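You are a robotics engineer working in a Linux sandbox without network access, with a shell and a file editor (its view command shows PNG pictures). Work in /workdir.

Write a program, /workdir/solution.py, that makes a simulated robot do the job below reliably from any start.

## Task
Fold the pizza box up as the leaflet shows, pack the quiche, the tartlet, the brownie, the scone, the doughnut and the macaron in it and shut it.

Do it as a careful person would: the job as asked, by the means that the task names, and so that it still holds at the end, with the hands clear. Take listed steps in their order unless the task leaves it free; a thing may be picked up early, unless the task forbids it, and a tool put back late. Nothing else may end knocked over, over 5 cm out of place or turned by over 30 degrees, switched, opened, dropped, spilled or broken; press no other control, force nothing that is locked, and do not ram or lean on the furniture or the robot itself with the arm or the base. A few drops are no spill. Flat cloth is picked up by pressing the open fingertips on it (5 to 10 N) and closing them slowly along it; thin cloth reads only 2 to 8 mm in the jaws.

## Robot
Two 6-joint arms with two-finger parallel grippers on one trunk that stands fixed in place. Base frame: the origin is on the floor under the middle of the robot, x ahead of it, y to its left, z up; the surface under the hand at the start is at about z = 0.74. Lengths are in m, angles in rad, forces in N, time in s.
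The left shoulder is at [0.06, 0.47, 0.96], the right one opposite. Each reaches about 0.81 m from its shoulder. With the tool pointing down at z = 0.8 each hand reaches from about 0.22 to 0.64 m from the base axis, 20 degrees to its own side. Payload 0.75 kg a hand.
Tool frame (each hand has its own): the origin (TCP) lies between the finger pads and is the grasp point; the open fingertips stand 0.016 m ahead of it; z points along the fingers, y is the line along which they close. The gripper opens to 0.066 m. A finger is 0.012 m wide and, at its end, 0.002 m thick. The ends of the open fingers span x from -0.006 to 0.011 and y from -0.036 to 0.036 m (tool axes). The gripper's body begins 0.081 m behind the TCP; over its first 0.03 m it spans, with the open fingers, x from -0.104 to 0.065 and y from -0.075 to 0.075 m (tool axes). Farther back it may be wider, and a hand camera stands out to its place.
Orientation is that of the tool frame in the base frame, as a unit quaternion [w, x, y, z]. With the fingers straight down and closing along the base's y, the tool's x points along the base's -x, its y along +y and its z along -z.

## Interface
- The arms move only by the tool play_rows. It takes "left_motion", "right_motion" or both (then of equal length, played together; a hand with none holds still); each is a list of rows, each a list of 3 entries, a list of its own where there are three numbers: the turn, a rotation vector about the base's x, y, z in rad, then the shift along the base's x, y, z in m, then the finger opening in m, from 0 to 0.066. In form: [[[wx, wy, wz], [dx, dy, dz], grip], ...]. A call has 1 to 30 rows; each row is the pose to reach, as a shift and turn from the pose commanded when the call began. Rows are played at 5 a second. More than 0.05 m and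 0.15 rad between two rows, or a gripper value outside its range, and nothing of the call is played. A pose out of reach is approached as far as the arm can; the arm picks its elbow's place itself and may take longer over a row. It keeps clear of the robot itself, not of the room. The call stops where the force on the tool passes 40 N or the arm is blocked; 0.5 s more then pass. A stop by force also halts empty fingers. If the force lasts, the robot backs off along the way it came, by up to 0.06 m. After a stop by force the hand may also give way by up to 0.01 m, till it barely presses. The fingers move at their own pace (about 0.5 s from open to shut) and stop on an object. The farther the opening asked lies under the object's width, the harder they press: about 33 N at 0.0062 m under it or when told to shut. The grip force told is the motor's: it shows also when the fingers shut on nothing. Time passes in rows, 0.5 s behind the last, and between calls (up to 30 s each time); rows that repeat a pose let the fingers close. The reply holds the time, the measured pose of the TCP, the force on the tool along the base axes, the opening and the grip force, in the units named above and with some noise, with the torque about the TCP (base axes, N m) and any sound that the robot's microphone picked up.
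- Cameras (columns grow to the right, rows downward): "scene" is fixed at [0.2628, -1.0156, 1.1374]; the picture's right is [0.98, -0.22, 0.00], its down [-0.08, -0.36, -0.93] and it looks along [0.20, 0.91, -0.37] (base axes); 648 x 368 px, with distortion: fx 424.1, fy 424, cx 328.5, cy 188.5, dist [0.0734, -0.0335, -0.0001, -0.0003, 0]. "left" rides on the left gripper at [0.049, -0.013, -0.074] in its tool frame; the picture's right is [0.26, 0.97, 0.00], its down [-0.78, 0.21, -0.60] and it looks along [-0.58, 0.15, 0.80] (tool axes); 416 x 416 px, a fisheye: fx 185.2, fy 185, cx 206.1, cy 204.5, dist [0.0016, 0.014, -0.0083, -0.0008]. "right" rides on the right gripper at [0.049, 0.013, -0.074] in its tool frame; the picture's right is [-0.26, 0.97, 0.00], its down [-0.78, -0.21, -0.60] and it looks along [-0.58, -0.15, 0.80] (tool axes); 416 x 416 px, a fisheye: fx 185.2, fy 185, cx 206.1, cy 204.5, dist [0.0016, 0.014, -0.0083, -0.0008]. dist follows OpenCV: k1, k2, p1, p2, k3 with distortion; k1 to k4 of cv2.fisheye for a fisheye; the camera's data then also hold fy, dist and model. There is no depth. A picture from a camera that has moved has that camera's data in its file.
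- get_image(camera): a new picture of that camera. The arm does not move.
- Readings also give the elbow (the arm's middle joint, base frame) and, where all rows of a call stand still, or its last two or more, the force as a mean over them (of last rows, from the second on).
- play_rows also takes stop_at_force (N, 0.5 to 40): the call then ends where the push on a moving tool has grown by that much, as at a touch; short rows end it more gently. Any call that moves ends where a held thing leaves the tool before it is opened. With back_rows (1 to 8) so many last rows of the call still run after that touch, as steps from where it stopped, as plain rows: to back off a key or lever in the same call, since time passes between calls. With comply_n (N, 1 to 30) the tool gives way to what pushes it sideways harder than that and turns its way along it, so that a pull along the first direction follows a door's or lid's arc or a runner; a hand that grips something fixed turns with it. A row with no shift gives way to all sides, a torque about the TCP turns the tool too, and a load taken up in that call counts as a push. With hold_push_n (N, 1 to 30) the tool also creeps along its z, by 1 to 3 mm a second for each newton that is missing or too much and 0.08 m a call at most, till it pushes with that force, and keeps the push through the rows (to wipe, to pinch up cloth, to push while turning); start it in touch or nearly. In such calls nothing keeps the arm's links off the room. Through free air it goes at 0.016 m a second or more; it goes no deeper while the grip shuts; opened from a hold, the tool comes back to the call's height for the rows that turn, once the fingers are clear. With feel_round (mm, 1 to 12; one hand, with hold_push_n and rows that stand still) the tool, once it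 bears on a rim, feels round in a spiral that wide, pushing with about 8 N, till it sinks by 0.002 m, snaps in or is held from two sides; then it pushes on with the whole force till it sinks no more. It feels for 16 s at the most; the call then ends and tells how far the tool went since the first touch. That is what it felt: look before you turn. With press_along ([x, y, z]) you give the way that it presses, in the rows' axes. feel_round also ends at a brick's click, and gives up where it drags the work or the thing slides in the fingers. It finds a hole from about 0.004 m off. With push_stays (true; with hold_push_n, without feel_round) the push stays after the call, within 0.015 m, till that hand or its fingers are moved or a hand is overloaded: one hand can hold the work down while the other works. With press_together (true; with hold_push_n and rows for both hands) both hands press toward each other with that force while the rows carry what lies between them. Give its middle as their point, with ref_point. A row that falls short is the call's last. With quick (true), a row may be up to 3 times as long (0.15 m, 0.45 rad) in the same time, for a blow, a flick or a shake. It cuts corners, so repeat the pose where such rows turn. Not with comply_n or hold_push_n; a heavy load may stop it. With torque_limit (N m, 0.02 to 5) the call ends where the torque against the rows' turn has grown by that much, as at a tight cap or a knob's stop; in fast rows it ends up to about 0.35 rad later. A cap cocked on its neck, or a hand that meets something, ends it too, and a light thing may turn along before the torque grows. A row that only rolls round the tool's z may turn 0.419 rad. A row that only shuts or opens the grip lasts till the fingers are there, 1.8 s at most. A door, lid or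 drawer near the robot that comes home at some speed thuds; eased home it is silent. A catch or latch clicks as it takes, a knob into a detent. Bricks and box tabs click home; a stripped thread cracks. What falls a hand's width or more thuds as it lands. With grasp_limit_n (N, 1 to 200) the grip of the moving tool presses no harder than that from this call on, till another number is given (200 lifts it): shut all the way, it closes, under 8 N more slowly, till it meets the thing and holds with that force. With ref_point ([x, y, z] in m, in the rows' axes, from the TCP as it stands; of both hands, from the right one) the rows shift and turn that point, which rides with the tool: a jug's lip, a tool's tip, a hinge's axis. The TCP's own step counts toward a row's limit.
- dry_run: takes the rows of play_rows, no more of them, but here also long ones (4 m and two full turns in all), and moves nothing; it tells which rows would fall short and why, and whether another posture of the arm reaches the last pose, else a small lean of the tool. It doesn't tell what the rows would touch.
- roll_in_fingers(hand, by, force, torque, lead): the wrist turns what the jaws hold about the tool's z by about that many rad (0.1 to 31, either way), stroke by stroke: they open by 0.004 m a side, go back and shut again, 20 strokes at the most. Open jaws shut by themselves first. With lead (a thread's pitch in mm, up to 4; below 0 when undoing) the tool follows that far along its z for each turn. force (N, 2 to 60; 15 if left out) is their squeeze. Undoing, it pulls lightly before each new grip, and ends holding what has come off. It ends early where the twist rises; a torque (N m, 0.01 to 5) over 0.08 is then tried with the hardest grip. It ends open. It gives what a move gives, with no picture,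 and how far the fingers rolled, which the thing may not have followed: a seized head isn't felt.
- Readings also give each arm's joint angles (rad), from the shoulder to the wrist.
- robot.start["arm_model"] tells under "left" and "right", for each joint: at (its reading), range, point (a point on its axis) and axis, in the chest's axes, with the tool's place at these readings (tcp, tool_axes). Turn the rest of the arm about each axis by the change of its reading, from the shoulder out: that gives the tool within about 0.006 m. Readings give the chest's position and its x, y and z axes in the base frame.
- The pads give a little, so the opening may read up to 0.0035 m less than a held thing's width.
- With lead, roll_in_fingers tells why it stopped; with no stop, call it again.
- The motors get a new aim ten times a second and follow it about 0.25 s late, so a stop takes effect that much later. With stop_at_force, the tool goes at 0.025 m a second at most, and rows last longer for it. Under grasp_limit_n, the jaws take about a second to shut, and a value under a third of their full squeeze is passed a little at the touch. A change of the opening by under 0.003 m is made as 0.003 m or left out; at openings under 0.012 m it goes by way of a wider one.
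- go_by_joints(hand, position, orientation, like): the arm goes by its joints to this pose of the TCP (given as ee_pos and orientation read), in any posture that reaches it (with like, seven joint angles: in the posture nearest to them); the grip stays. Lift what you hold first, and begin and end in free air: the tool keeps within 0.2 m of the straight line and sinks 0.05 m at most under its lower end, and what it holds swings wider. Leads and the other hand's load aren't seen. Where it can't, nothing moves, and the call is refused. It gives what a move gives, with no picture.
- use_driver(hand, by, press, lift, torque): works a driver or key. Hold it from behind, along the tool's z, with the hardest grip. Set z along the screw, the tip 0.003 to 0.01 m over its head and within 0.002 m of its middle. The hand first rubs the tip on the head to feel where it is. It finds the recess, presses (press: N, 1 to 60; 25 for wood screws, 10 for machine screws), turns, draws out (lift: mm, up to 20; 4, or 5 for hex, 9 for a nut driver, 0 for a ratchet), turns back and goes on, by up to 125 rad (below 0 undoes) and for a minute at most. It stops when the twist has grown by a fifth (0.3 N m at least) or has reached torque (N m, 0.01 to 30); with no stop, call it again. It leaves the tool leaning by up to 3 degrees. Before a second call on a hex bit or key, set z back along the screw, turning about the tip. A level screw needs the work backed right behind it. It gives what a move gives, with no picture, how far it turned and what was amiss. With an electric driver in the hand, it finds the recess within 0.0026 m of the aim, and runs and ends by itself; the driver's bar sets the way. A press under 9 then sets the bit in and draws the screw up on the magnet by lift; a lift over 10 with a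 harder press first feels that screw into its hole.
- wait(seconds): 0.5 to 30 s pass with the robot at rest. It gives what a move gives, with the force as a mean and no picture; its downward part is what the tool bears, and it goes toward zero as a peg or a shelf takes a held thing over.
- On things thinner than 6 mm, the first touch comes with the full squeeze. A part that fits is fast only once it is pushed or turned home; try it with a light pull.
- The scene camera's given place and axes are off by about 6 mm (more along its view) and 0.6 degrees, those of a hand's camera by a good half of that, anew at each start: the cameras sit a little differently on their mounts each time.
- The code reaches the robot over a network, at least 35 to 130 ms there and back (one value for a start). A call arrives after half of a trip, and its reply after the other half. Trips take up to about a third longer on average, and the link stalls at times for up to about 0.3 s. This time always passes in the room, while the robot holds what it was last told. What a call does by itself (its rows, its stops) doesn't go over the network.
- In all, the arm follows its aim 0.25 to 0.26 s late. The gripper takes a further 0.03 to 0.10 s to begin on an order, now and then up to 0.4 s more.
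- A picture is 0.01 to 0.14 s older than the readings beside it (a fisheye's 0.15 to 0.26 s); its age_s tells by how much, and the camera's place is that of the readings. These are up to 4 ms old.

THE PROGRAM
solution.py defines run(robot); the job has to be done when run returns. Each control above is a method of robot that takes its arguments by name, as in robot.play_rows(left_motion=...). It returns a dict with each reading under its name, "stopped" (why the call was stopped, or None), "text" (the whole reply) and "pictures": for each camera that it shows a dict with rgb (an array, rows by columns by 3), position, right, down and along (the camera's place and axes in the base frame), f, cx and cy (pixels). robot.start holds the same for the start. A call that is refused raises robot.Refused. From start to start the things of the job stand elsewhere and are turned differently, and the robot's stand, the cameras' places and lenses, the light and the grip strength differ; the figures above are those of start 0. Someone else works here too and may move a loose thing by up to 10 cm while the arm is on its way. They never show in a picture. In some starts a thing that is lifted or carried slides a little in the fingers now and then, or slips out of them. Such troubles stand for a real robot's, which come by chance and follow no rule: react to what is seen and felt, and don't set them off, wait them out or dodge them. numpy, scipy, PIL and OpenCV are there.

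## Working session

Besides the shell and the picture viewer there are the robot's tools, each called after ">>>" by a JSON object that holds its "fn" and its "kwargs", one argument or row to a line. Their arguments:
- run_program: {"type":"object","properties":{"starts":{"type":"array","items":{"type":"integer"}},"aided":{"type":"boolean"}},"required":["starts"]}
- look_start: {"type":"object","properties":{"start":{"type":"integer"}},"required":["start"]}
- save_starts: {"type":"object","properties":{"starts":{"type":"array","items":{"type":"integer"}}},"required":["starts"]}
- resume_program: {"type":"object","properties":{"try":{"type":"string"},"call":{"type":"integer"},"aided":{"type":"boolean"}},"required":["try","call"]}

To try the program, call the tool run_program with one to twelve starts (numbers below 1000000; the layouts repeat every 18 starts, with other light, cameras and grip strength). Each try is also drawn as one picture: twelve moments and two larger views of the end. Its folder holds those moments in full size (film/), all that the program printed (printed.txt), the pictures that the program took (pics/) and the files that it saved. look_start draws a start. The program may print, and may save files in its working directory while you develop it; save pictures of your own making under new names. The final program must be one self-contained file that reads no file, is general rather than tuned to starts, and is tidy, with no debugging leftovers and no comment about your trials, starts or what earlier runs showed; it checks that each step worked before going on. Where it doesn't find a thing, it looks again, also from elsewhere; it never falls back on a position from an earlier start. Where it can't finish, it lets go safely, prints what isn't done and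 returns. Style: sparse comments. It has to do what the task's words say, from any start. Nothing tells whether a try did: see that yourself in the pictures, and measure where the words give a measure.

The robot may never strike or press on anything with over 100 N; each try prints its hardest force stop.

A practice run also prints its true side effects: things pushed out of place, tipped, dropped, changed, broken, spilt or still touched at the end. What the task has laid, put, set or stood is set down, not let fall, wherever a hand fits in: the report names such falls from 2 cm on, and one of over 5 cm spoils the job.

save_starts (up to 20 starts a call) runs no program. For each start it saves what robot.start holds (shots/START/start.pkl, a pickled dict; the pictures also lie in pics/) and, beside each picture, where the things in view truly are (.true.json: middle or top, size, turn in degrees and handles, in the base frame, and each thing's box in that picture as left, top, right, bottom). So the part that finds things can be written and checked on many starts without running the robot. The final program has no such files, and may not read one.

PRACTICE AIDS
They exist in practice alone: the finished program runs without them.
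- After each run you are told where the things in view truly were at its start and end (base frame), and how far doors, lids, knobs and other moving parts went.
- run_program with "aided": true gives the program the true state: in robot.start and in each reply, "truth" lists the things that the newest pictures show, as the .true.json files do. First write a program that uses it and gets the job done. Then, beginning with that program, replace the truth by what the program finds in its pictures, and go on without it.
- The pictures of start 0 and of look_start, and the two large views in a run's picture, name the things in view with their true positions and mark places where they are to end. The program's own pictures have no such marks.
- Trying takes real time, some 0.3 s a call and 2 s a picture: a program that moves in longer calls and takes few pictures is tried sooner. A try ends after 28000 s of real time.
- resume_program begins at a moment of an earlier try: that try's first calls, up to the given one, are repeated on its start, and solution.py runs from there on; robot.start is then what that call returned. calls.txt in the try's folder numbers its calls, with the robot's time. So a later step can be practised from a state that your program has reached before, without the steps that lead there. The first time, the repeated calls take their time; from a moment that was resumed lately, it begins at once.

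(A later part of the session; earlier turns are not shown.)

```bash
cd /workdir && cmp solution.py sol_144.py && echo same && cat runs/144_start152/printed.txt && ls runs/144_start152 && ls runs/144_start152/pics | wc -l && tail -n 150 runs/144_start152/calls.txt | cut -c1-170 | head -150
```

```text
same
packing the scone: it has moved
packing the doughnut: it has moved
packing the doughnut: out of reach
packing the doughnut: out of reach
packing the doughnut: out of reach
packing the doughnut: out of reach
packing the doughnut: out of reach
packing the doughnut: out of reach
packing the doughnut: out of reach
packing the doughnut: out of reach
Not done: packing the doughnut, packing the macaron, shutting the lid
calls.txt
film
film.png
pics
printed.txt
solution.py
336
723 1134.6 s play_rows
724 1136.4 s play_rows
725 1136.6 s get_image
726 1138.1 s go_by_joints
727 1138.9 s play_rows
728 1139.2 s get_image
729 1140.4 s play_rows
730 1141.8 s play_rows
731 1143.0 s play_rows
732 1144.9 s play_rows
733 1145.0 s get_image
734 1146.5 s go_by_joints
735 1147.3 s play_rows
736 1147.4 s get_image
737 1148.6 s play_rows
738 1149.8 s play_rows
739 1151.6 s play_rows
740 1153.4 s play_rows
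741 1153.5 s get_image
742 1155.8 s go_by_joints
743 1156.6 s play_rows
744 1159.1 s go_by_joints
745 1160.0 s play_rows
746 1160.1 s get_image
747 1162.4 s go_by_joints
748 1163.2 s play_rows
749 1165.4 s go_by_joints
750 1166.3 s play_rows
751 1166.4 s get_image
752 1167.5 s play_rows
753 1169.0 s play_rows
754 1170.2 s play_rows
755 1172.0 s play_rows
756 1172.2 s get_image
757 1173.7 s go_by_joints
758 1174.5 s play_rows
759 1174.6 s get_image
760 1175.8 s play_rows
761 1177.0 s play_rows
762 1178.8 s play_rows
763 1180.6 s play_rows
764 1180.7 s get_image
765 1182.2 s go_by_joints
766 1183.1 s play_rows
767 1183.2 s get_image
768 1184.3 s play_rows
769 1185.6 s play_rows
770 1187.3 s play_rows
771 1189.2 s play_rows
772 1189.3 s get_image
773 1191.6 s go_by_joints
774 1192.5 s play_rows
775 1194.9 s go_by_joints
776 1195.7 s play_rows
777 1195.9 s get_image
778 1198.2 s go_by_joints
779 1199.0 s play_rows
780 1201.2 s go_by_joints
781 1202.0 s play_rows
782 1202.2 s get_image
783 1203.3 s play_rows
784 1204.6 s play_rows
785 1206.3 s play_rows
786 1208.2 s play_rows
787 1208.3 s get_image
788 1209.7 s go_by_joints
789 1210.6 s play_rows
790 1210.7 s get_image
791 1211.8 s play_rows
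792 1213.3 s play_rows
793 1214.5 s play_rows
794 1216.3 s play_rows
795 1216.5 s get_image
796 1217.9 s go_by_joints
797 1218.8 s play_rows
798 1218.9 s get_image
799 1220.1 s play_rows
800 1221.3 s play_rows
801 1222.6 s play_rows
802 1224.4 s play_rows
803 1224.5 s get_image
804 1226.9 s go_by_joints
805 1227.7 s play_rows
806 1230.2 s go_by_joints
807 1231.0 s play_rows
808 1231.1 s get_image
809 1233.4 s go_by_joints
810 1234.3 s play_rows
811 1236.5 s go_by_joints
812 1237.3 s play_rows
813 1237.5 s get_image
814 1238.6 s play_rows
815 1240.0 s play_rows
816 1241.3 s play_rows
817 1243.1 s play_rows
818 1243.2 s get_image
819 1244.7 s go_by_joints
820 1245.7 s play_rows
821 1245.8 s get_image
822 1246.9 s play_rows
823 1248.5 s play_rows
824 1250.2 s play_rows
825 1252.0 s play_rows
826 1252.2 s get_image
827 1253.6 s go_by_joints
828 1254.5 s play_rows
829 1254.6 s get_image
830 1255.8 s play_rows
831 1257.0 s play_rows
832 1258.7 s play_rows
833 1260.6 s play_rows
834 1260.7 s get_image
835 1263.0 s go_by_joints
836 1263.8 s play_rows
837 1266.3 s go_by_joints
838 1267.1 s play_rows
839 1267.3 s get_image
840 1269.6 s go_by_joints
841 1270.4 s play_rows
842 1272.6 s go_by_joints
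843 1273.5 s play_rows
844 1273.6 s get_image
845 1274.8 s play_rows
846 1276.0 s play_rows
847 1277.2 s play_rows
848 1279.1 s play_rows
849 1279.2 s get_image
850 1280.7 s go_by_joints
851 1281.5 s play_rows
852 1281.7 s get_image
853 1282.8 s play_rows
854 1284.2 s play_rows
855 1285.5 s play_rows
856 1287.3 s play_rows
857 1287.4 s get_image
858 1288.9 s go_by_joints
859 1289.8 s play_rows
860 1289.9 s get_image
861 1291.0 s play_rows
862 1292.3 s play_rows
863 1294.0 s play_rows
864 1295.8 s play_rows
865 1296.0 s get_image
866 1298.3 s go_by_joints
867 1299.1 s play_rows
868 1301.5 s go_by_joints
869 1302.4 s play_rows
870 1302.5 s get_image
871 1304.8 s go_by_joints
872 1305.6 s play_rows
```

```bash
cd /workdir && wc -l src/*.py | grep -v _v && cat src/pack.py
```

```text
   289 src/arm.py
   174 src/base.py
    86 src/dev.py
    64 src/devlog.py
    11 src/e10.py
    22 src/e11.py
     7 src/e12.py
    23 src/e13.py
    20 src/e14.py
    18 src/e15.py
    24 src/e16.py
     6 src/e17.py
    13 src/e18.py
     9 src/e19.py
     6 src/e20.py
     9 src/e21.py
    26 src/e22.py
    16 src/e23.py
    13 src/e24.py
    13 src/e25.py
    16 src/e26.py
     6 src/e27.py
    16 src/e28.py
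    20 src/e29.py
     7 src/e30.py
     6 src/e31.py
    37 src/e32.py
    28 src/e33.py
    37 src/e34.py
    47 src/exp1.py
    45 src/exp2.py
    26 src/exp3.py
    26 src/exp4.py
    33 src/exp5.py
    29 src/exp6.py
    70 src/exp7.py
    73 src/exp8.py
    25 src/exp9.py
   121 src/f1.py
    75 src/f2.py
     7 src/f3.py
    92 src/f4.py
   113 src/f5.py
   160 src/f6.py
   257 src/fold.py
   146 src/food.py
    79 src/food2.py
   443 src/job.py
     7 src/m2.py
    21 src/m3.py
     6 src/m4.py
     5 src/main.py
   109 src/model.py
   244 src/pack.py
     5 src/run.py
   482 src/track.py
   285 src/work.py
     5 src/x1.py
     7 src/x10.py
     9 src/x11.py
     6 src/x12.py
   106 src/x13.py
    65 src/x14.py
     7 src/x15.py
     8 src/x2.py
    17 src/x4.py
    15 src/x5.py
    14 src/x6.py
    25 src/x7.py
    57 src/x8.py
    10 src/x9.py
 14469 total


PACKING = 0.357, 0.372, -0.055, 0.12
PLACES = {name: vec(u, v) for name, (v, u) in zip(PASTRIES, product((-0.058, -0.005, 0.049), (0.036, -0.036)))}
CARRY = TABLE + 0.073
TILTS, STEEP = np.arange(0, 0.76, 0.075), 0.79


def grasp(point, heading, tilt):
    """The tool round a pastry that stands at `point`, with its fingers pointing down and toward `heading`."""
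    out = rz(heading) @ EX
    R = aim(out * np.sin(tilt) - EZ * np.cos(tilt), -out)
    return held(R, point + 0.0115 * EZ, vec(0.003, 0, 0.011))


def carried(T, point):
    return raised(T, CARRY - point[2])


def bearing(point):
    return np.arctan2(*(point - SHOULDER['left'])[1::-1])


class Packer(Worker):
    """Finding the pastries and setting them in the box with the left hand."""

    def floor(self, points):
        heights = np.full(len(points), TABLE)
        for T, shape, z in ((self.board, BOARD, BOARD_TOP), (self.world.box, PANELS['base'][3], TABLE + CARD)):
            heights[beyond(apply(inv(T), points), shape) < 0] = z
        return heights

    def under(self, point):
        return vec(*point[:2], *self.floor([point]))

    def sight(self, view, name, near, span):
        """Note where a pastry stands, if this picture shows it upright within `span` of `near`."""
        self.food.pop(name, None)
        for span in (span, 0.0):
            score, near, R = find_pastry(view, self.world.camera(view), name, self.under(near), span,
                                         [point for point, _ in self.food.values()])
        spotted(self, name, (score, near, R))  #dev
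        if score > 0.7:
            self.food[name] = near, R
        return name in self.food

    def fit(self, views, name, near, span, lie=None):
        self.food.pop(name, None)
        return fit_pastry(name, [(view, self.world.camera(view)) for view in views], near, span, self.floor, self.food, lie)

    def note(self, name, fitted):
        """Note how a pastry lies, if the fit is good enough."""
        spotted(self, name, fitted)  #dev
        if fitted[0] > 0.25:
            self.food[name] = fitted[1:]
        return name in self.food

    def find_food(self):
        """Look at the board, the box and the table round them, till all pastries are found."""
        board, box, looks = self.board[:3, 3], self.world.box[:3, 3], []
        last = {name: self.food.pop(name)[0] for name in list(self.food) if name not in self.placed}
        names = sorted((name for name in PASTRIES if name not in self.placed), key=lambda name: name not in last)
        self.park('right')
        for point in [board, box, (board + box) / 2] + [board + 0.13 * rz(a) @ EX for a in (0, 1.57, 3.14)]:
            for _, T in self.vantages(['left'], point, 0.21, 0.2)[:1]:
                self.travel('left', T, OPEN)
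                view = self.calibrate(self.picture('left'))
                looks.append((view, point))
                if point is board:
                    self.board = find_board(self.world, [view])
                if point is box:
                    self.study(view)
                names = [name for name in names if not (name in last and self.sight(view, name, last[name], 0.02))]
                names = [name for name in names if not self.sight(view, name, point, 0.12)]
                self.obstruct()
            if not names:
                return
        self.fallen.update(names)
        for name in names:
            self.note(name, max((self.fit([view], name, point, 0.12) for view, point in looks), key=lambda k: k[0]))

    def inspect(self, name):
        """Look down on a pastry from two sides, to see how it lies."""
        def path(hand, heading, tilt):
            return [raised(grasp(point, heading, tilt), 0.075) @ frame(p=(-0.02, y, 0)) for y in (-0.04, 0.04)]

        point, views = self.food[name][0], []
        how = self.choose(product(['left'], [bearing(point)], TILTS), path, lambda hand, heading, tilt: 2 * tilt)
        for T in path(*how):
            self.travel('left', T, OPEN)
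            views.append(self.calibrate(self.picture('left')))
        self.note(name, self.fit(views, name, point, 0.03))

    def in_box(self, name):
        return apply(inv(self.world.box), self.food[name][0])[:2]

    def packed(self, name):
        if name not in self.food:
            self.find_food()
        if name in self.food and name in self.fallen:
            self.inspect(name)
        if name not in self.food:
            raise Trouble('it is not found')
        self.obstruct()
        spot = self.in_box(name)
        if name not in self.fallen and np.linalg.norm(spot - self.place_for(name)) < 0.015 and np.abs(spot).max() < 0.07:
            self.placed[name] = vec(*spot, CARD / 2)
        return name in self.placed

    def place_for(self, name):
        """The pastry's place in the box, or the nearest that is free."""
        places = np.array(list(product(np.linspace(-0.036, 0.036, 13), np.linspace(-0.062, 0.052, 39))))
        costs = np.linalg.norm(places - PLACES[name], axis=1)
        for other in set(self.food) - {name}:
            apart = np.linalg.norm((places - self.in_box(other)) * (0.85, 1), axis=1)
            costs += 20 * (PASTRIES[name][0] + PASTRIES[other][0] + 0.003 - apart).clip(0)
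        return places[costs.argmin()]

    def room_for(self, name):
        """Level spots beside the box that are clear of the other pastries."""
        spots = [self.under((x, y, 0)) for x in np.arange(0.35, 0.6, 0.04) for y in np.arange(0.07, 0.38, 0.05)]
        return [spot for spot in spots if abs(beyond(apply(inv(self.board), [spot]), BOARD)[0]) > 0.03 and
                all(np.linalg.norm(spot - point) > 0.065 for other, (point, _) in self.food.items() if other != name)]

    def taking(self, name, hand, heading, tilt):
        point, R = self.food[name]
        x, y, _ = R[:, np.abs(R[2, :2]).argmin()]
        T = grasp(point, heading + wrap(4 * (np.arctan2(y, x) - heading)) / 4 * (name == 'brownie'), tilt)
        return [carried(T, point), raised(T, 0.025), T]

    def choose_grip(self, name, amiss):
        """A grip across a pastry, and its slant: the tool's tilt at which the pastry will be upright, rated by `amiss`."""
        def top(*how):
            x, y, z = self.food[name][1][:, 2] @ self.taking(name, *how)[2][:3, :3]
            return np.arctan2(-x, -z), y

        def bias(hand, heading, tilt):
            slant, askew = top(hand, heading, tilt)
            return 0.3 * abs(heading - out) + 0.5 * max(0, -tilt) + 8 * askew**2 + amiss(slant)

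        out = bearing(self.food[name][0])
        options = product(['left'], out + np.arange(-2.1, 2.11, 0.3), np.r_[TILTS, -TILTS[2::2]])
        how = self.choose(options, partial(self.taking, name), bias, tips=0)
        return how, top(*how)[0]

    @contextmanager
    def holding(self, name, how):
        """Grip a pastry and tell the way up with it; it is put back if what follows goes wrong."""
        self.travel('left', self.taking(name, *how)[0], OPEN)
        for within in (0.025, 0.006):
            (point, R), view = self.food[name], self.calibrate(self.picture('left'))
            fallen = name in self.fallen
            seen = self.note(name, self.fit([view], name, point, 0.008, R)) if fallen else self.sight(view, name, point, 0.0)
            if not seen or np.linalg.norm(self.food[name][0] - point) > within:
                raise Trouble('it has moved')
            above, _, T = self.taking(name, *how)
            self.move('left', above)
        del self.food[name]
        self.fallen.add(name)
        self.move('left', T, step=0.015, exact=0.002)
        self.play('left', [T] * 9, 0.0, grasp_limit_n=3.5)
        tell(self, 'gripped', 'left')  #dev
        try:
            yield line(T, above, 0.012)
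        except Trouble:
            for _ in range(3):
                with suppress(Trouble):
                    if self.arm['left'].grip == 0:
                        self.lower(above, T)
                        self.let_go()
            raise

    def pack(self, name):
        def place():
            return apply(self.world.box, (*self.place_for(name), CARD / 2))

        def setting(hand, spin, tilt):
            T = grasp(place(), self.world.get('box')[2] - np.pi / 2 + spin, tilt)
            return [carried(T, place()), raised(T, 0.025), raised(T, 0.001)]

        self.put(*PACKING)
        self.park('right')
        self.obstruct(name)
        if self.food[name][1][2, 2] < 0.7:
            return self.right(name)
        to = self.choose(product(['left'], (0, 0.15, 0.3), TILTS), setting,
                         lambda hand, spin, tilt: spin + 0.3 * tilt, width=2 * PASTRIES[name][0] + 0.009, tips=0)
        how, slant = self.choose_grip(name, lambda slant: 8 * (slant - to[2])**2)
        with self.holding(name, how) as lift:
            self.carry(lift + line(lift[-1], setting(*to)[0], 0.025))
            self.look('left')
            above, _, T = setting(*to)
            self.lower(above, raised(T, max(0, rise(name, ry(slant - to[2])))))
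            self.let_go()
        self.fallen.remove(name)
        view = self.picture('left')
        self.study(view)
        self.sight(view, name, place(), 0.03) or self.note(name, self.fit([view], name, place(), 0.008, np.eye(3)))

    def right(self, name):
        """Turn a pastry that has fallen over back, on a free spot and by a quarter turn at a time."""
        def at(hand, spot, heading, tilt, lean, up=0.0):
            return raised(grasp(spot, heading, tilt), rise(name, ry(lean)) + up + 0.001)

        def path(*where):
            swing = [at(*where, k * STEEP, 0) for k in (1, -1) if over]
            return [raised(self.taking(name, *how)[0], 0.015), at(*where, tilt, lean, 0.075), at(*where, tilt, lean)] + swing

        arm, over = self.arm['left'], self.food[name][1][2, 2] < -0.65
        how, slant = self.choose_grip(name, lambda slant: 2 * max(0, abs(wrap(slant - np.pi * over)) - STEEP))
        tilt = np.clip(wrap(slant - np.pi * over), -STEEP, STEEP)
        lean = slant - tilt
        options = [('left', spot, bearing(spot) + a) for spot in self.room_for(name) for a in (-2.1, -1.55, -1, 0, 1, 1.55, 2.1)]
        where = self.choose(options, path, lambda hand, spot, heading: 3 * abs(spot[0] - 0.43), width=0.058, tips=1)
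        start, above, T, *_ = path(*where)
        with self.holding(name, how) as lift:
            self.carry(lift + line(start, above, 0.025))
            self.lower(above, T)
        for lean, upright in ((np.pi, np.pi / 2), (np.pi / 2, 0)) if over else ():
            self.play('left', [arm.goal] * 3, arm.width + 0.007)
            self.play('left', [at(*where, t, lean) for t in np.linspace(tilt, STEEP, 16)], free=True)
            self.move('left', at(*where, STEEP, lean, -0.001), exact=0.002)
            self.play('left', [arm.goal] * 7, 0.0, grasp_limit_n=3.5)
            tilt = -STEEP
            self.carry([at(*where, t, np.pi / 2, 0.007) for t in (STEEP, *np.linspace(STEEP, tilt, 17))])
            self.move('left', at(*where, tilt, upright), step=0.006, exact=0.002)
        self.let_go()
        self.food[name] = where[1], np.eye(3)

    def carry(self, poses):
        if self.arm['left'].width > 0.03:
            self.play('left', poses, free=True, carrying=True)
        if self.arm['left'].width <= 0.03:
            raise Trouble('it has slipped from the fingers')

    def lower(self, above, T):
        here = self.arm['left'].goal
        self.carry(through([here, raised(here, above[2, 3] - here[2, 3]), above], 0.02))
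        self.carry(line(above, T, 0.012) + [T])
        tell(self, 'set', 'left')  #dev

    def let_go(self):
        arm = self.arm['left']
        self.play('left', [arm.goal] * 4 + line(arm.goal, raised(arm.goal, 0.09), 0.015), arm.width + 0.009, free=True)
```

```bash
cd /workdir && cat t50.py; ls runs/144_start152/pics | sed -n '215,300p' | tr '\n' ' '; sed -n 660,725p runs/144_start152/calls.txt | tr '\n' ';'
```

```text
import sys,glob,os,re
from PIL import Image, ImageDraw
d=f'/workdir/runs/{sys.argv[1]}'
calls=[l.split() for l in open(d+'/calls.txt')]
gi=[(int(c[0]),float(c[1])) for c in calls if c[3]=='get_image']
pics=sorted((p for p in glob.glob(d+'/pics/*.png') if not os.path.basename(p).startswith('000_')),key=lambda p:int(os.path.basename(p).split('_')[0]))
print(len(gi),len(pics))
a,b=int(sys.argv[2]),int(sys.argv[3]); size=int(sys.argv[4]) if len(sys.argv)>4 else 312
sel=[(g,p) for g,p in zip(gi,pics) if a<=g[0]<=b]
cols=max(1,1600//size); rows=(len(sel)+cols-1)//cols
W=Image.new('RGB',(min(cols,len(sel))*size,rows*size))
for k,((n,t),p) in enumerate(sel):
    m=Image.open(p).convert('RGB'); m.thumbnail((size,size)) if size<416 else None
    if size>416: m=m.resize((size,size*m.height//m.width))
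    ImageDraw.Draw(m).text((3,3),f'{n} {t:.0f}s {os.path.basename(p)[:-4]}',fill=(255,255,0))
    W.paste(m,(k%cols*size,k//cols*size))
W.save('/workdir/v/a.png'); print(len(sel))
682_left.json 682_left.png 687_left.json 687_left.png 691_left.json 691_left.png 694_left.json 694_left.png 696_left.json 696_left.png 701_left.json 701_left.png 705_left.json 705_left.png 708_left.json 708_left.png 710_left.json 710_left.png 716_left.json 716_left.png 720_left.json 720_left.png 723_left.json 723_left.png 726_left.json 726_left.png 729_left.json 729_left.png 731_left.json 731_left.png 737_left.json 737_left.png 741_left.json 741_left.png 744_left.json 744_left.png 746_left.json 746_left.png 754_left.json 754_left.png 758_left.json 758_left.png 761_left.json 761_left.png 764_left.json 764_left.png 767_left.json 767_left.png 770_left.json 770_left.png 773_left.json 773_left.png 778_right.json 778_right.png 783_right.json 783_right.png 786_right.json 786_right.png 791_right.json 791_right.png 794_right.json 794_right.png 799_right.json 799_right.png 804_left.json 804_left.png 810_right.json 810_right.png 815_right.json 815_right.png 818_right.json 818_right.png 823_right.json 823_right.png 826_right.json 826_right.png 831_right.json 831_right.png 836_left.json 836_left.png 841_right.json 841_right.png 846_right.json 846_right.png 849_right.json 849_right.png 660 1053.9 s play_rows;661 1055.9 s play_rows;662 1058.5 s play_rows;663 1058.7 s get_image;664 1061.2 s go_by_joints;665 1062.6 s play_rows;666 1062.7 s get_image;667 1064.6 s go_by_joints;668 1065.5 s play_rows;669 1065.6 s get_image;670 1067.8 s go_by_joints;671 1068.6 s play_rows;672 1068.7 s get_image;673 1069.6 s play_rows;674 1069.7 s get_image;675 1070.6 s play_rows;676 1072.5 s play_rows;677 1073.3 s play_rows;678 1076.3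 s play_rows;679 1081.0 s play_rows;680 1081.1 s get_image;681 1082.2 s play_rows;682 1084.2 s play_rows;683 1086.9 s play_rows;684 1087.0 s get_image;685 1089.5 s go_by_joints;686 1090.3 s play_rows;687 1090.4 s get_image;688 1091.3 s play_rows;689 1091.4 s get_image;690 1092.3 s play_rows;691 1094.1 s play_rows;692 1095.0 s play_rows;693 1095.8 s play_rows;694 1098.8 s play_rows;695 1103.5 s play_rows;696 1103.7 s get_image;697 1104.8 s play_rows;698 1106.8 s play_rows;699 1109.5 s play_rows;700 1109.6 s get_image;701 1111.6 s go_by_joints;702 1113.0 s play_rows;703 1113.1 s get_image;704 1115.5 s go_by_joints;705 1116.3 s play_rows;706 1116.4 s get_image;707 1118.0 s go_by_joints;708 1118.8 s play_rows;709 1119.0 s get_image;710 1120.6 s go_by_joints;711 1121.4 s play_rows;712 1121.5 s get_image;713 1123.1 s go_by_joints;714 1123.9 s play_rows;715 1124.1 s get_image;716 1126.4 s go_by_joints;717 1127.2 s play_rows;718 1129.5 s go_by_joints;719 1130.3 s play_rows;720 1130.4 s get_image;721 1131.6 s play_rows;722 1132.9 s play_rows;723 1134.6 s play_rows;724 1136.4 s play_rows;725 1136.6 s get_image;
```

```bash
cd /workdir && cat src/work.py
```

```text
PARKED = {h: frame(aim(-EZ, -EX), (0.28, -s * 0.33, 0.98)) for h, s in SIGN.items()}
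PITCHES = np.arange(-0.6, 0.61, 0.15)
CORNER = 0.0049 * EX
SPANS = 0, 0.05, 0.13


def leaning(hand, point, tilt, spin=0.0):
    """Tool axes that lean away from the shoulder, with the jaws level and the camera underneath."""
    out = rz(spin) @ unit((point - SHOULDER[hand]) * [1, 1, 0])
    return aim(out * np.sin(tilt) - EZ * np.cos(tilt), -out)


def standing(R, point):
    """The tool pose that has the low edge of its fingertips at `point`."""
    return held(R, point, TIP - CORNER * np.clip(8 * R[2, 0], -1, 1))


def crowding(hand, busy, margin=0.04):
    """A penalty on a hand's pose for being near the poses `busy` of the other."""
    others = np.vstack([balls(OTHER[hand], T, OPEN) for T in busy])
    return lambda T: 30 * max(0, margin - gap(balls(hand, T, 0), others))


class Worker(Body):
    """Looking, choosing postures, holding and shifting the box, and trying again."""

    def __init__(self, robot):
        super().__init__(robot)
        self.unsure, self.food, self.placed, self.fallen = {}, {}, {}, set()
        self.board, self.slack, self.held = None, 1.0, None

    def calibrate(self, view):
        if view.hand != 'scene':
            self.world.arrive(view.hand, view.q)
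            arm = self.arm[view.hand]
            if min(arm.width, arm.grip) > 0.03 and arm.squeeze < 2:
                self.world.see_fingers(view, arm.width)
        return view

    def study(self, view, spans=SPANS):
        """Fit the box to a picture, also allowing that it has been moved; false if it isn't seen."""
        world = self.world
        self.calibrate(view)
        world.loosen()
        x, P = world.x, world.P
        best = 0.35, x, P, None
        tried = []  #dev
        for span in spans:
            world.x, world.P = x.copy(), P.copy()
            if span > 0.1:
                world.loosen(0.05, 0.2)
            score, settled = world.fit(view, self.unsure, span)
            tried.append((score, world.expected))  #dev
            score -= 1.5 * span + 0.01 * max(0, world.surprise(x, P) - 8)
            best = max(best, (score, world.x, world.P, settled), key=lambda k: k[0])
            if best[0] > 0.6:
                break
        _, world.x, world.P, settled = best
        if settled is not None and view.hand != 'scene':
            world.review(view, (*self.unsure, *WALL))
        looked(self, view, tried, settled)  #dev
        self.unsure = {n: guess for n, guess in self.unsure.items() if n not in (settled or ())}
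        return settled is not None

    def look(self, hand):
        """Check that the box is where the move was planned for."""
        before, view = self.world.get('box'), self.picture(hand)
        pinned = self.held or self.arm[OTHER[hand]].load.any()
        if not self.study(view, SPANS[:1] if pinned else SPANS):
            raise Trouble('the box is not seen')
        if np.abs((self.world.get('box') - before) * (1, 1, 0.12)).max() > 0.025:
            raise Trouble('the box has moved')
        return view

    def glance(self, hand):
        """See what a move has done to the box."""
        self.world.loosen(0.01, 0.04)
        if not self.study(self.picture(hand)):
            self.survey()

    def expect(self, name, angle, spread=0.3):
        self.unsure[name] = angle, spread
        self.world.set_angle(name, angle, 0.01)

    def vantages(self, hands, point, distance=0.15, lean=0.5):
        """Poses to look at a point from, the easiest first."""
        poses = [(h, held(leaning(h, point, tilt, spin), point, distance * EZ), abs(tilt - lean) + 0.3 * abs(spin))
                 for h, tilt, spin in product(hands, (0.2, 0.55, 0.9), (0, -0.8, 0.8))]
        rated = [(self.cost(h, [T], margin=0.04, tips=0) + bias, h, T) for h, T, bias in poses]
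        return [(h, T) for cost, h, T in sorted(rated, key=lambda k: k[0]) if cost < 3]

    def survey(self):
        """Look at the box from one side after another, till the creases last worked on are known; tells which are not."""
        frames, seen = self.world.frames(), False
        name = next(iter(self.unsure), 'base')
        point = apply(frames[name], vec(*np.mean(PANELS[name][3], 0), 0))
        for hand in HANDS:
            self.clear(hand)
        for k, (hand, T) in enumerate(self.vantages(HANDS, point)[:4]):
            self.park(OTHER[hand])
            self.travel(hand, T, OPEN)
            seen |= self.study(self.picture(hand))
            if seen and (k or not self.unsure):
                break
        if not seen:
            for hand in HANDS:
                self.park(hand)
            self.discover([self.picture(c) for c in ('scene', 'right', 'left')])
        unknown, self.unsure = self.unsure, {}
        if unknown: print('  unknown', list(unknown))  #dev
        return unknown

    def discover(self, views):
        """Find the box anywhere before the robot, and the board."""
        world = self.world
        world.forget(world.at['box'], (0.42, -0.18, 0), 0.1)
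        world.forget(world.at['box'], world.locate(views, 0.24), (0.02, 0.02, 0.05))
        if sum(self.study(view, (0, 0.08)) for view in views) < 2:
            raise Trouble('the box is not found')
        self.board = find_board(world, views)
        self.obstruct()

    def obstruct(self, *leave):
        """List what the hands have to keep off, besides the box."""
        self.food.update({name: (apply(self.world.box, point), np.eye(3)) for name, point in self.placed.items()})
        beyond_box = frame(ry(np.pi / 2), (0.6, -0.3, TABLE + 0.1)), np.array([(.1, -.25), (.1, .25), (-.1, .25), (-.1, -.25)])
        self.fixtures = [beyond_box, (self.board if self.food else raised(self.board, 0.026), BOARD)]
        self.fixtures += [(frame(R, p + PASTRIES[n][1] * (EZ / 2 + k * R[:, 2])), 0.027 * RING[:-1:3, :2])
                          for n, (p, R) in self.food.items() if n not in leave for k in (-0.2, 0.5)]

    def angle(self, *names):
        """The sum of these creases' angles, as seen."""
        if set(names) & set(self.unsure):
            self.survey()
        return sum(self.world.angles[n] for n in names)

    def attempt(self, what, done, action, tries):
        self.slack = 1.0
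        for k in range(tries + 1):
            try:
                if done():
                    return True
                if k < tries:
                    tell(self, f'== {what}')  #dev
                    action()
            except (Trouble, ValueError, self.robot.Refused) as trouble:
                print(f'{what}: {trouble}')
                self.recover()
        return False

    def recover(self):
        for _ in range(2):
            try:
                return self.survey()
            except (Trouble, ValueError, self.robot.Refused) as trouble:
                print(f'looking again: {trouble}')

    def clear(self, hand):
        """Let go and draw back, if the hand is down at the work."""
        arm = self.arm[hand]
        T = arm.pose
        if hand == 'right' and self.held:
            self.leave_side()
        elif T[2, 3] < TABLE + 0.07 or self.room(hand, [T], arm.width) < 0.005:
            with suppress(Trouble):
                wider = arm.width + 0.015 * (arm.grip > 0 or arm.width > 0.001)
                self.play(hand, [raised(T, 0.004)] * 6, [arm.grip] * 3 + [wider] * 3)
            with suppress(Trouble):
                self.play(hand, through([T, backed(T, 0.06), frame(p=(0, -0.02 * SIGN[hand], 0.03)) @ backed(T, 0.06)]))

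    def park(self, hand):
        if np.linalg.norm(self.arm[hand].pose[:3, 3] - PARKED[hand][:3, 3]) > 0.04:
            self.travel(hand, PARKED[hand])

    def choose(self, options, path, bias, margin=0.004, **room):
        """The option (a hand, and more) whose path is easiest and clearest."""
        rated = []
        for option in sorted(options, key=lambda k: bias(*k)):
            if rated and bias(*option) > min(rated)[0]:
                break
            poses = path(*option)
            rated.append((self.cost(option[0], poses, margin=margin, **room) + bias(*option), len(rated), option, poses))
        _, _, option, poses = min(rated)
        print('  chose', *[np.round(k, 2) if not isinstance(k, str) else k for k in option], f'cost {min(rated)[0]:.2f} strain {strain(option[0], poses):.2f}')  #dev
        if strain(option[0], poses) > 1.3:
            self.slack *= 0.5
            raise Trouble('out of reach')
        return option

    def bear_down(self, hand, T, force):
        self.play(hand, [T] * 4, loads=[wrench(T, -f * EZ) for f in np.linspace(2, force, 4)])
        arm = self.arm[hand]
        higher = apply(arm.pose, TIP)[2] - apply(T, TIP)[2]
        if abs(higher) > 0.003: print(f'  touch {higher * 1e3:.0f}')  #dev
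        if higher < -0.012:
            raise Trouble('nothing is under the fingertips')
        if higher < -0.002:
            self.play(hand, [raised(T, max(higher, -0.008))] * 2, loads=wrench(T, -force * EZ))

    def lift_off(self, hand, height=0.08):
        T = self.arm[hand].goal
        self.play(hand, [raised(T, 0.002)] + line(T, raised(T, height)), free=True)

    def pin(self, hand, spots, busy):
        """Hold the box down with a fingertip, away from the poses `busy` of the other hand."""
        def path(hand, spot, tilt):
            point = apply(self.world.box, (*spot, 0.001))
            T = standing(leaning(hand, point, tilt), point)
            return [raised(T, 0.06), raised(T, 0.006), T]

        crowded = crowding(hand, busy)
        how = self.choose(product([hand], spots, np.arange(0, 0.81, 0.1)), path,
                          lambda *k: abs(k[2] - 0.3) + crowded(path(*k)[2]), width=0)
        self.travel(hand, path(*how)[0], 0.0)
        self.look(hand)
        self.move(hand, path(*how)[1], exact=0.002)
        self.bear_down(hand, path(*how)[2], 15)
        tell(self, 'pinned', hand)  #dev

    def board_edge(self, x, lane):
        """The board's least y within `lane` of x."""
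        corners = apply(self.board, np.c_[BOARD, np.zeros(4)])
        rim = np.vstack([np.linspace(a, b, 20) for a, b in zip(corners, np.roll(corners, 1, 0))])
        return rim[np.abs(rim[:, 0] - x) < lane, 1].min(initial=1.0)

    def put(self, near, far, y, room, heading=0.0):
        """See that the box is between two x, and at y but `room` short of the board; tells how often it was moved.

        Once it has a wall to be held by, it is also turned to `heading`.
        """
        for moves in range(3):
            x0, y0, yaw = self.world.get('box')
            walls = [n for n in SIDES if self.angle(n) > 1.15]
            x, turn = np.clip(x0, near + 0.005, far - 0.005), heading if walls else yaw
            y1 = min(y, self.board_edge(x, (0.115 if len(walls) == 2 else 0.16) + 0.1 * abs(turn)) - room - 0.04 * abs(turn))
            if (np.abs([x0 - x, y0 - y1 - 0.002, yaw - turn]) < self.slack * vec(0.012, 0.017, 0.1)).all():
                return moves
            stops = [(x0, min(y0, y1), yaw), (x, min(y0, y1), turn), (x, y1, turn)]
            boxes = [frame(rz(a), (x, y, TABLE + CARD / 2)) for x, y, a in stops]
            self.park('left')
            self.pull(walls, boxes) if walls else self.drag(boxes)
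            self.world.forget(self.world.at['box'], stops[-1], (0.02, 0.02, 0.1))
            tell(self, f'put at {np.round(stops[-1], 3)}', 'right')  #dev
            self.glance('right')
        return 3

    def drag(self, boxes):
        """Slide the flat blank through these poses under a fingertip."""
        self.pin('right', [(np.clip(0.36 - boxes[0][0, 3], -0.02, 0.04), 0)], [PARKED['left']])
        hold = inv(self.world.box) @ self.arm['right'].goal
        poses = through([box @ hold for box in [self.world.box] + boxes], 0.012)
        self.play('right', poses, loads=[wrench(T, -12 * EZ) for T in poses])
        self.lift_off('right')

    def pull(self, walls, boxes):
        """Slide the box through these poses by one of its side walls."""
        self.play('right', through(self.take_side(walls, boxes), 0.01, 0.04), free=True)
        self.leave_side()

    def take_side(self, walls, boxes, spots=(0,), busy=(PARKED['left'],)):
        """Grip a side wall from above; tells the tool's poses for the box as it lies and as in `boxes`."""
        def path(hand, wall, v, c, pitch):
            first, hold = [held(rx(pitch) @ aim(-EZ, c * EY), vec(u if wall == 'side+' else -u, v, 0.028))
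                           for u in (0.0965 + 0.04 * np.cos(self.world.angles[wall]), 0.0965)]
            return [raised(self.world.box @ first, 0.05)] + [box @ hold for box in [self.world.box] + boxes]

        crowded = crowding('right', busy, 0.022)
        how = self.choose(product(['right'], walls, spots, (-1, 1), PITCHES), path,
                          lambda *k: 1.5 * abs(k[4]) + 5 * abs(k[2]) + crowded(path(*k)[1]), margin=-1)
        self.travel('right', path(*how)[0], 0.04)
        self.look('right')
        poses = path(*how)[1:]
        self.play('right', [raised(path(*how)[0], -0.02), poses[0]], free=True)
        self.play('right', poses[:1] * 3, 0.0, grasp_limit_n=20)
        self.held = how[1], self.world.angles[how[1]]
        self.world.set_angle(how[1], 1.56, 0.02)
        self.world.loosen(0.004)
        return poses

    def leave_side(self):
        T, (wall, angle), self.held = self.arm['right'].goal, self.held, None
        self.world.set_angle(wall, angle, 0.05)
        self.play('right', [T] * 3 + line(T, raised(T, 0.07)), 0.04)
```

```bash
cd /workdir && python3 t50.py 144_start152 680 725 400
```

```text
165 165
13
```

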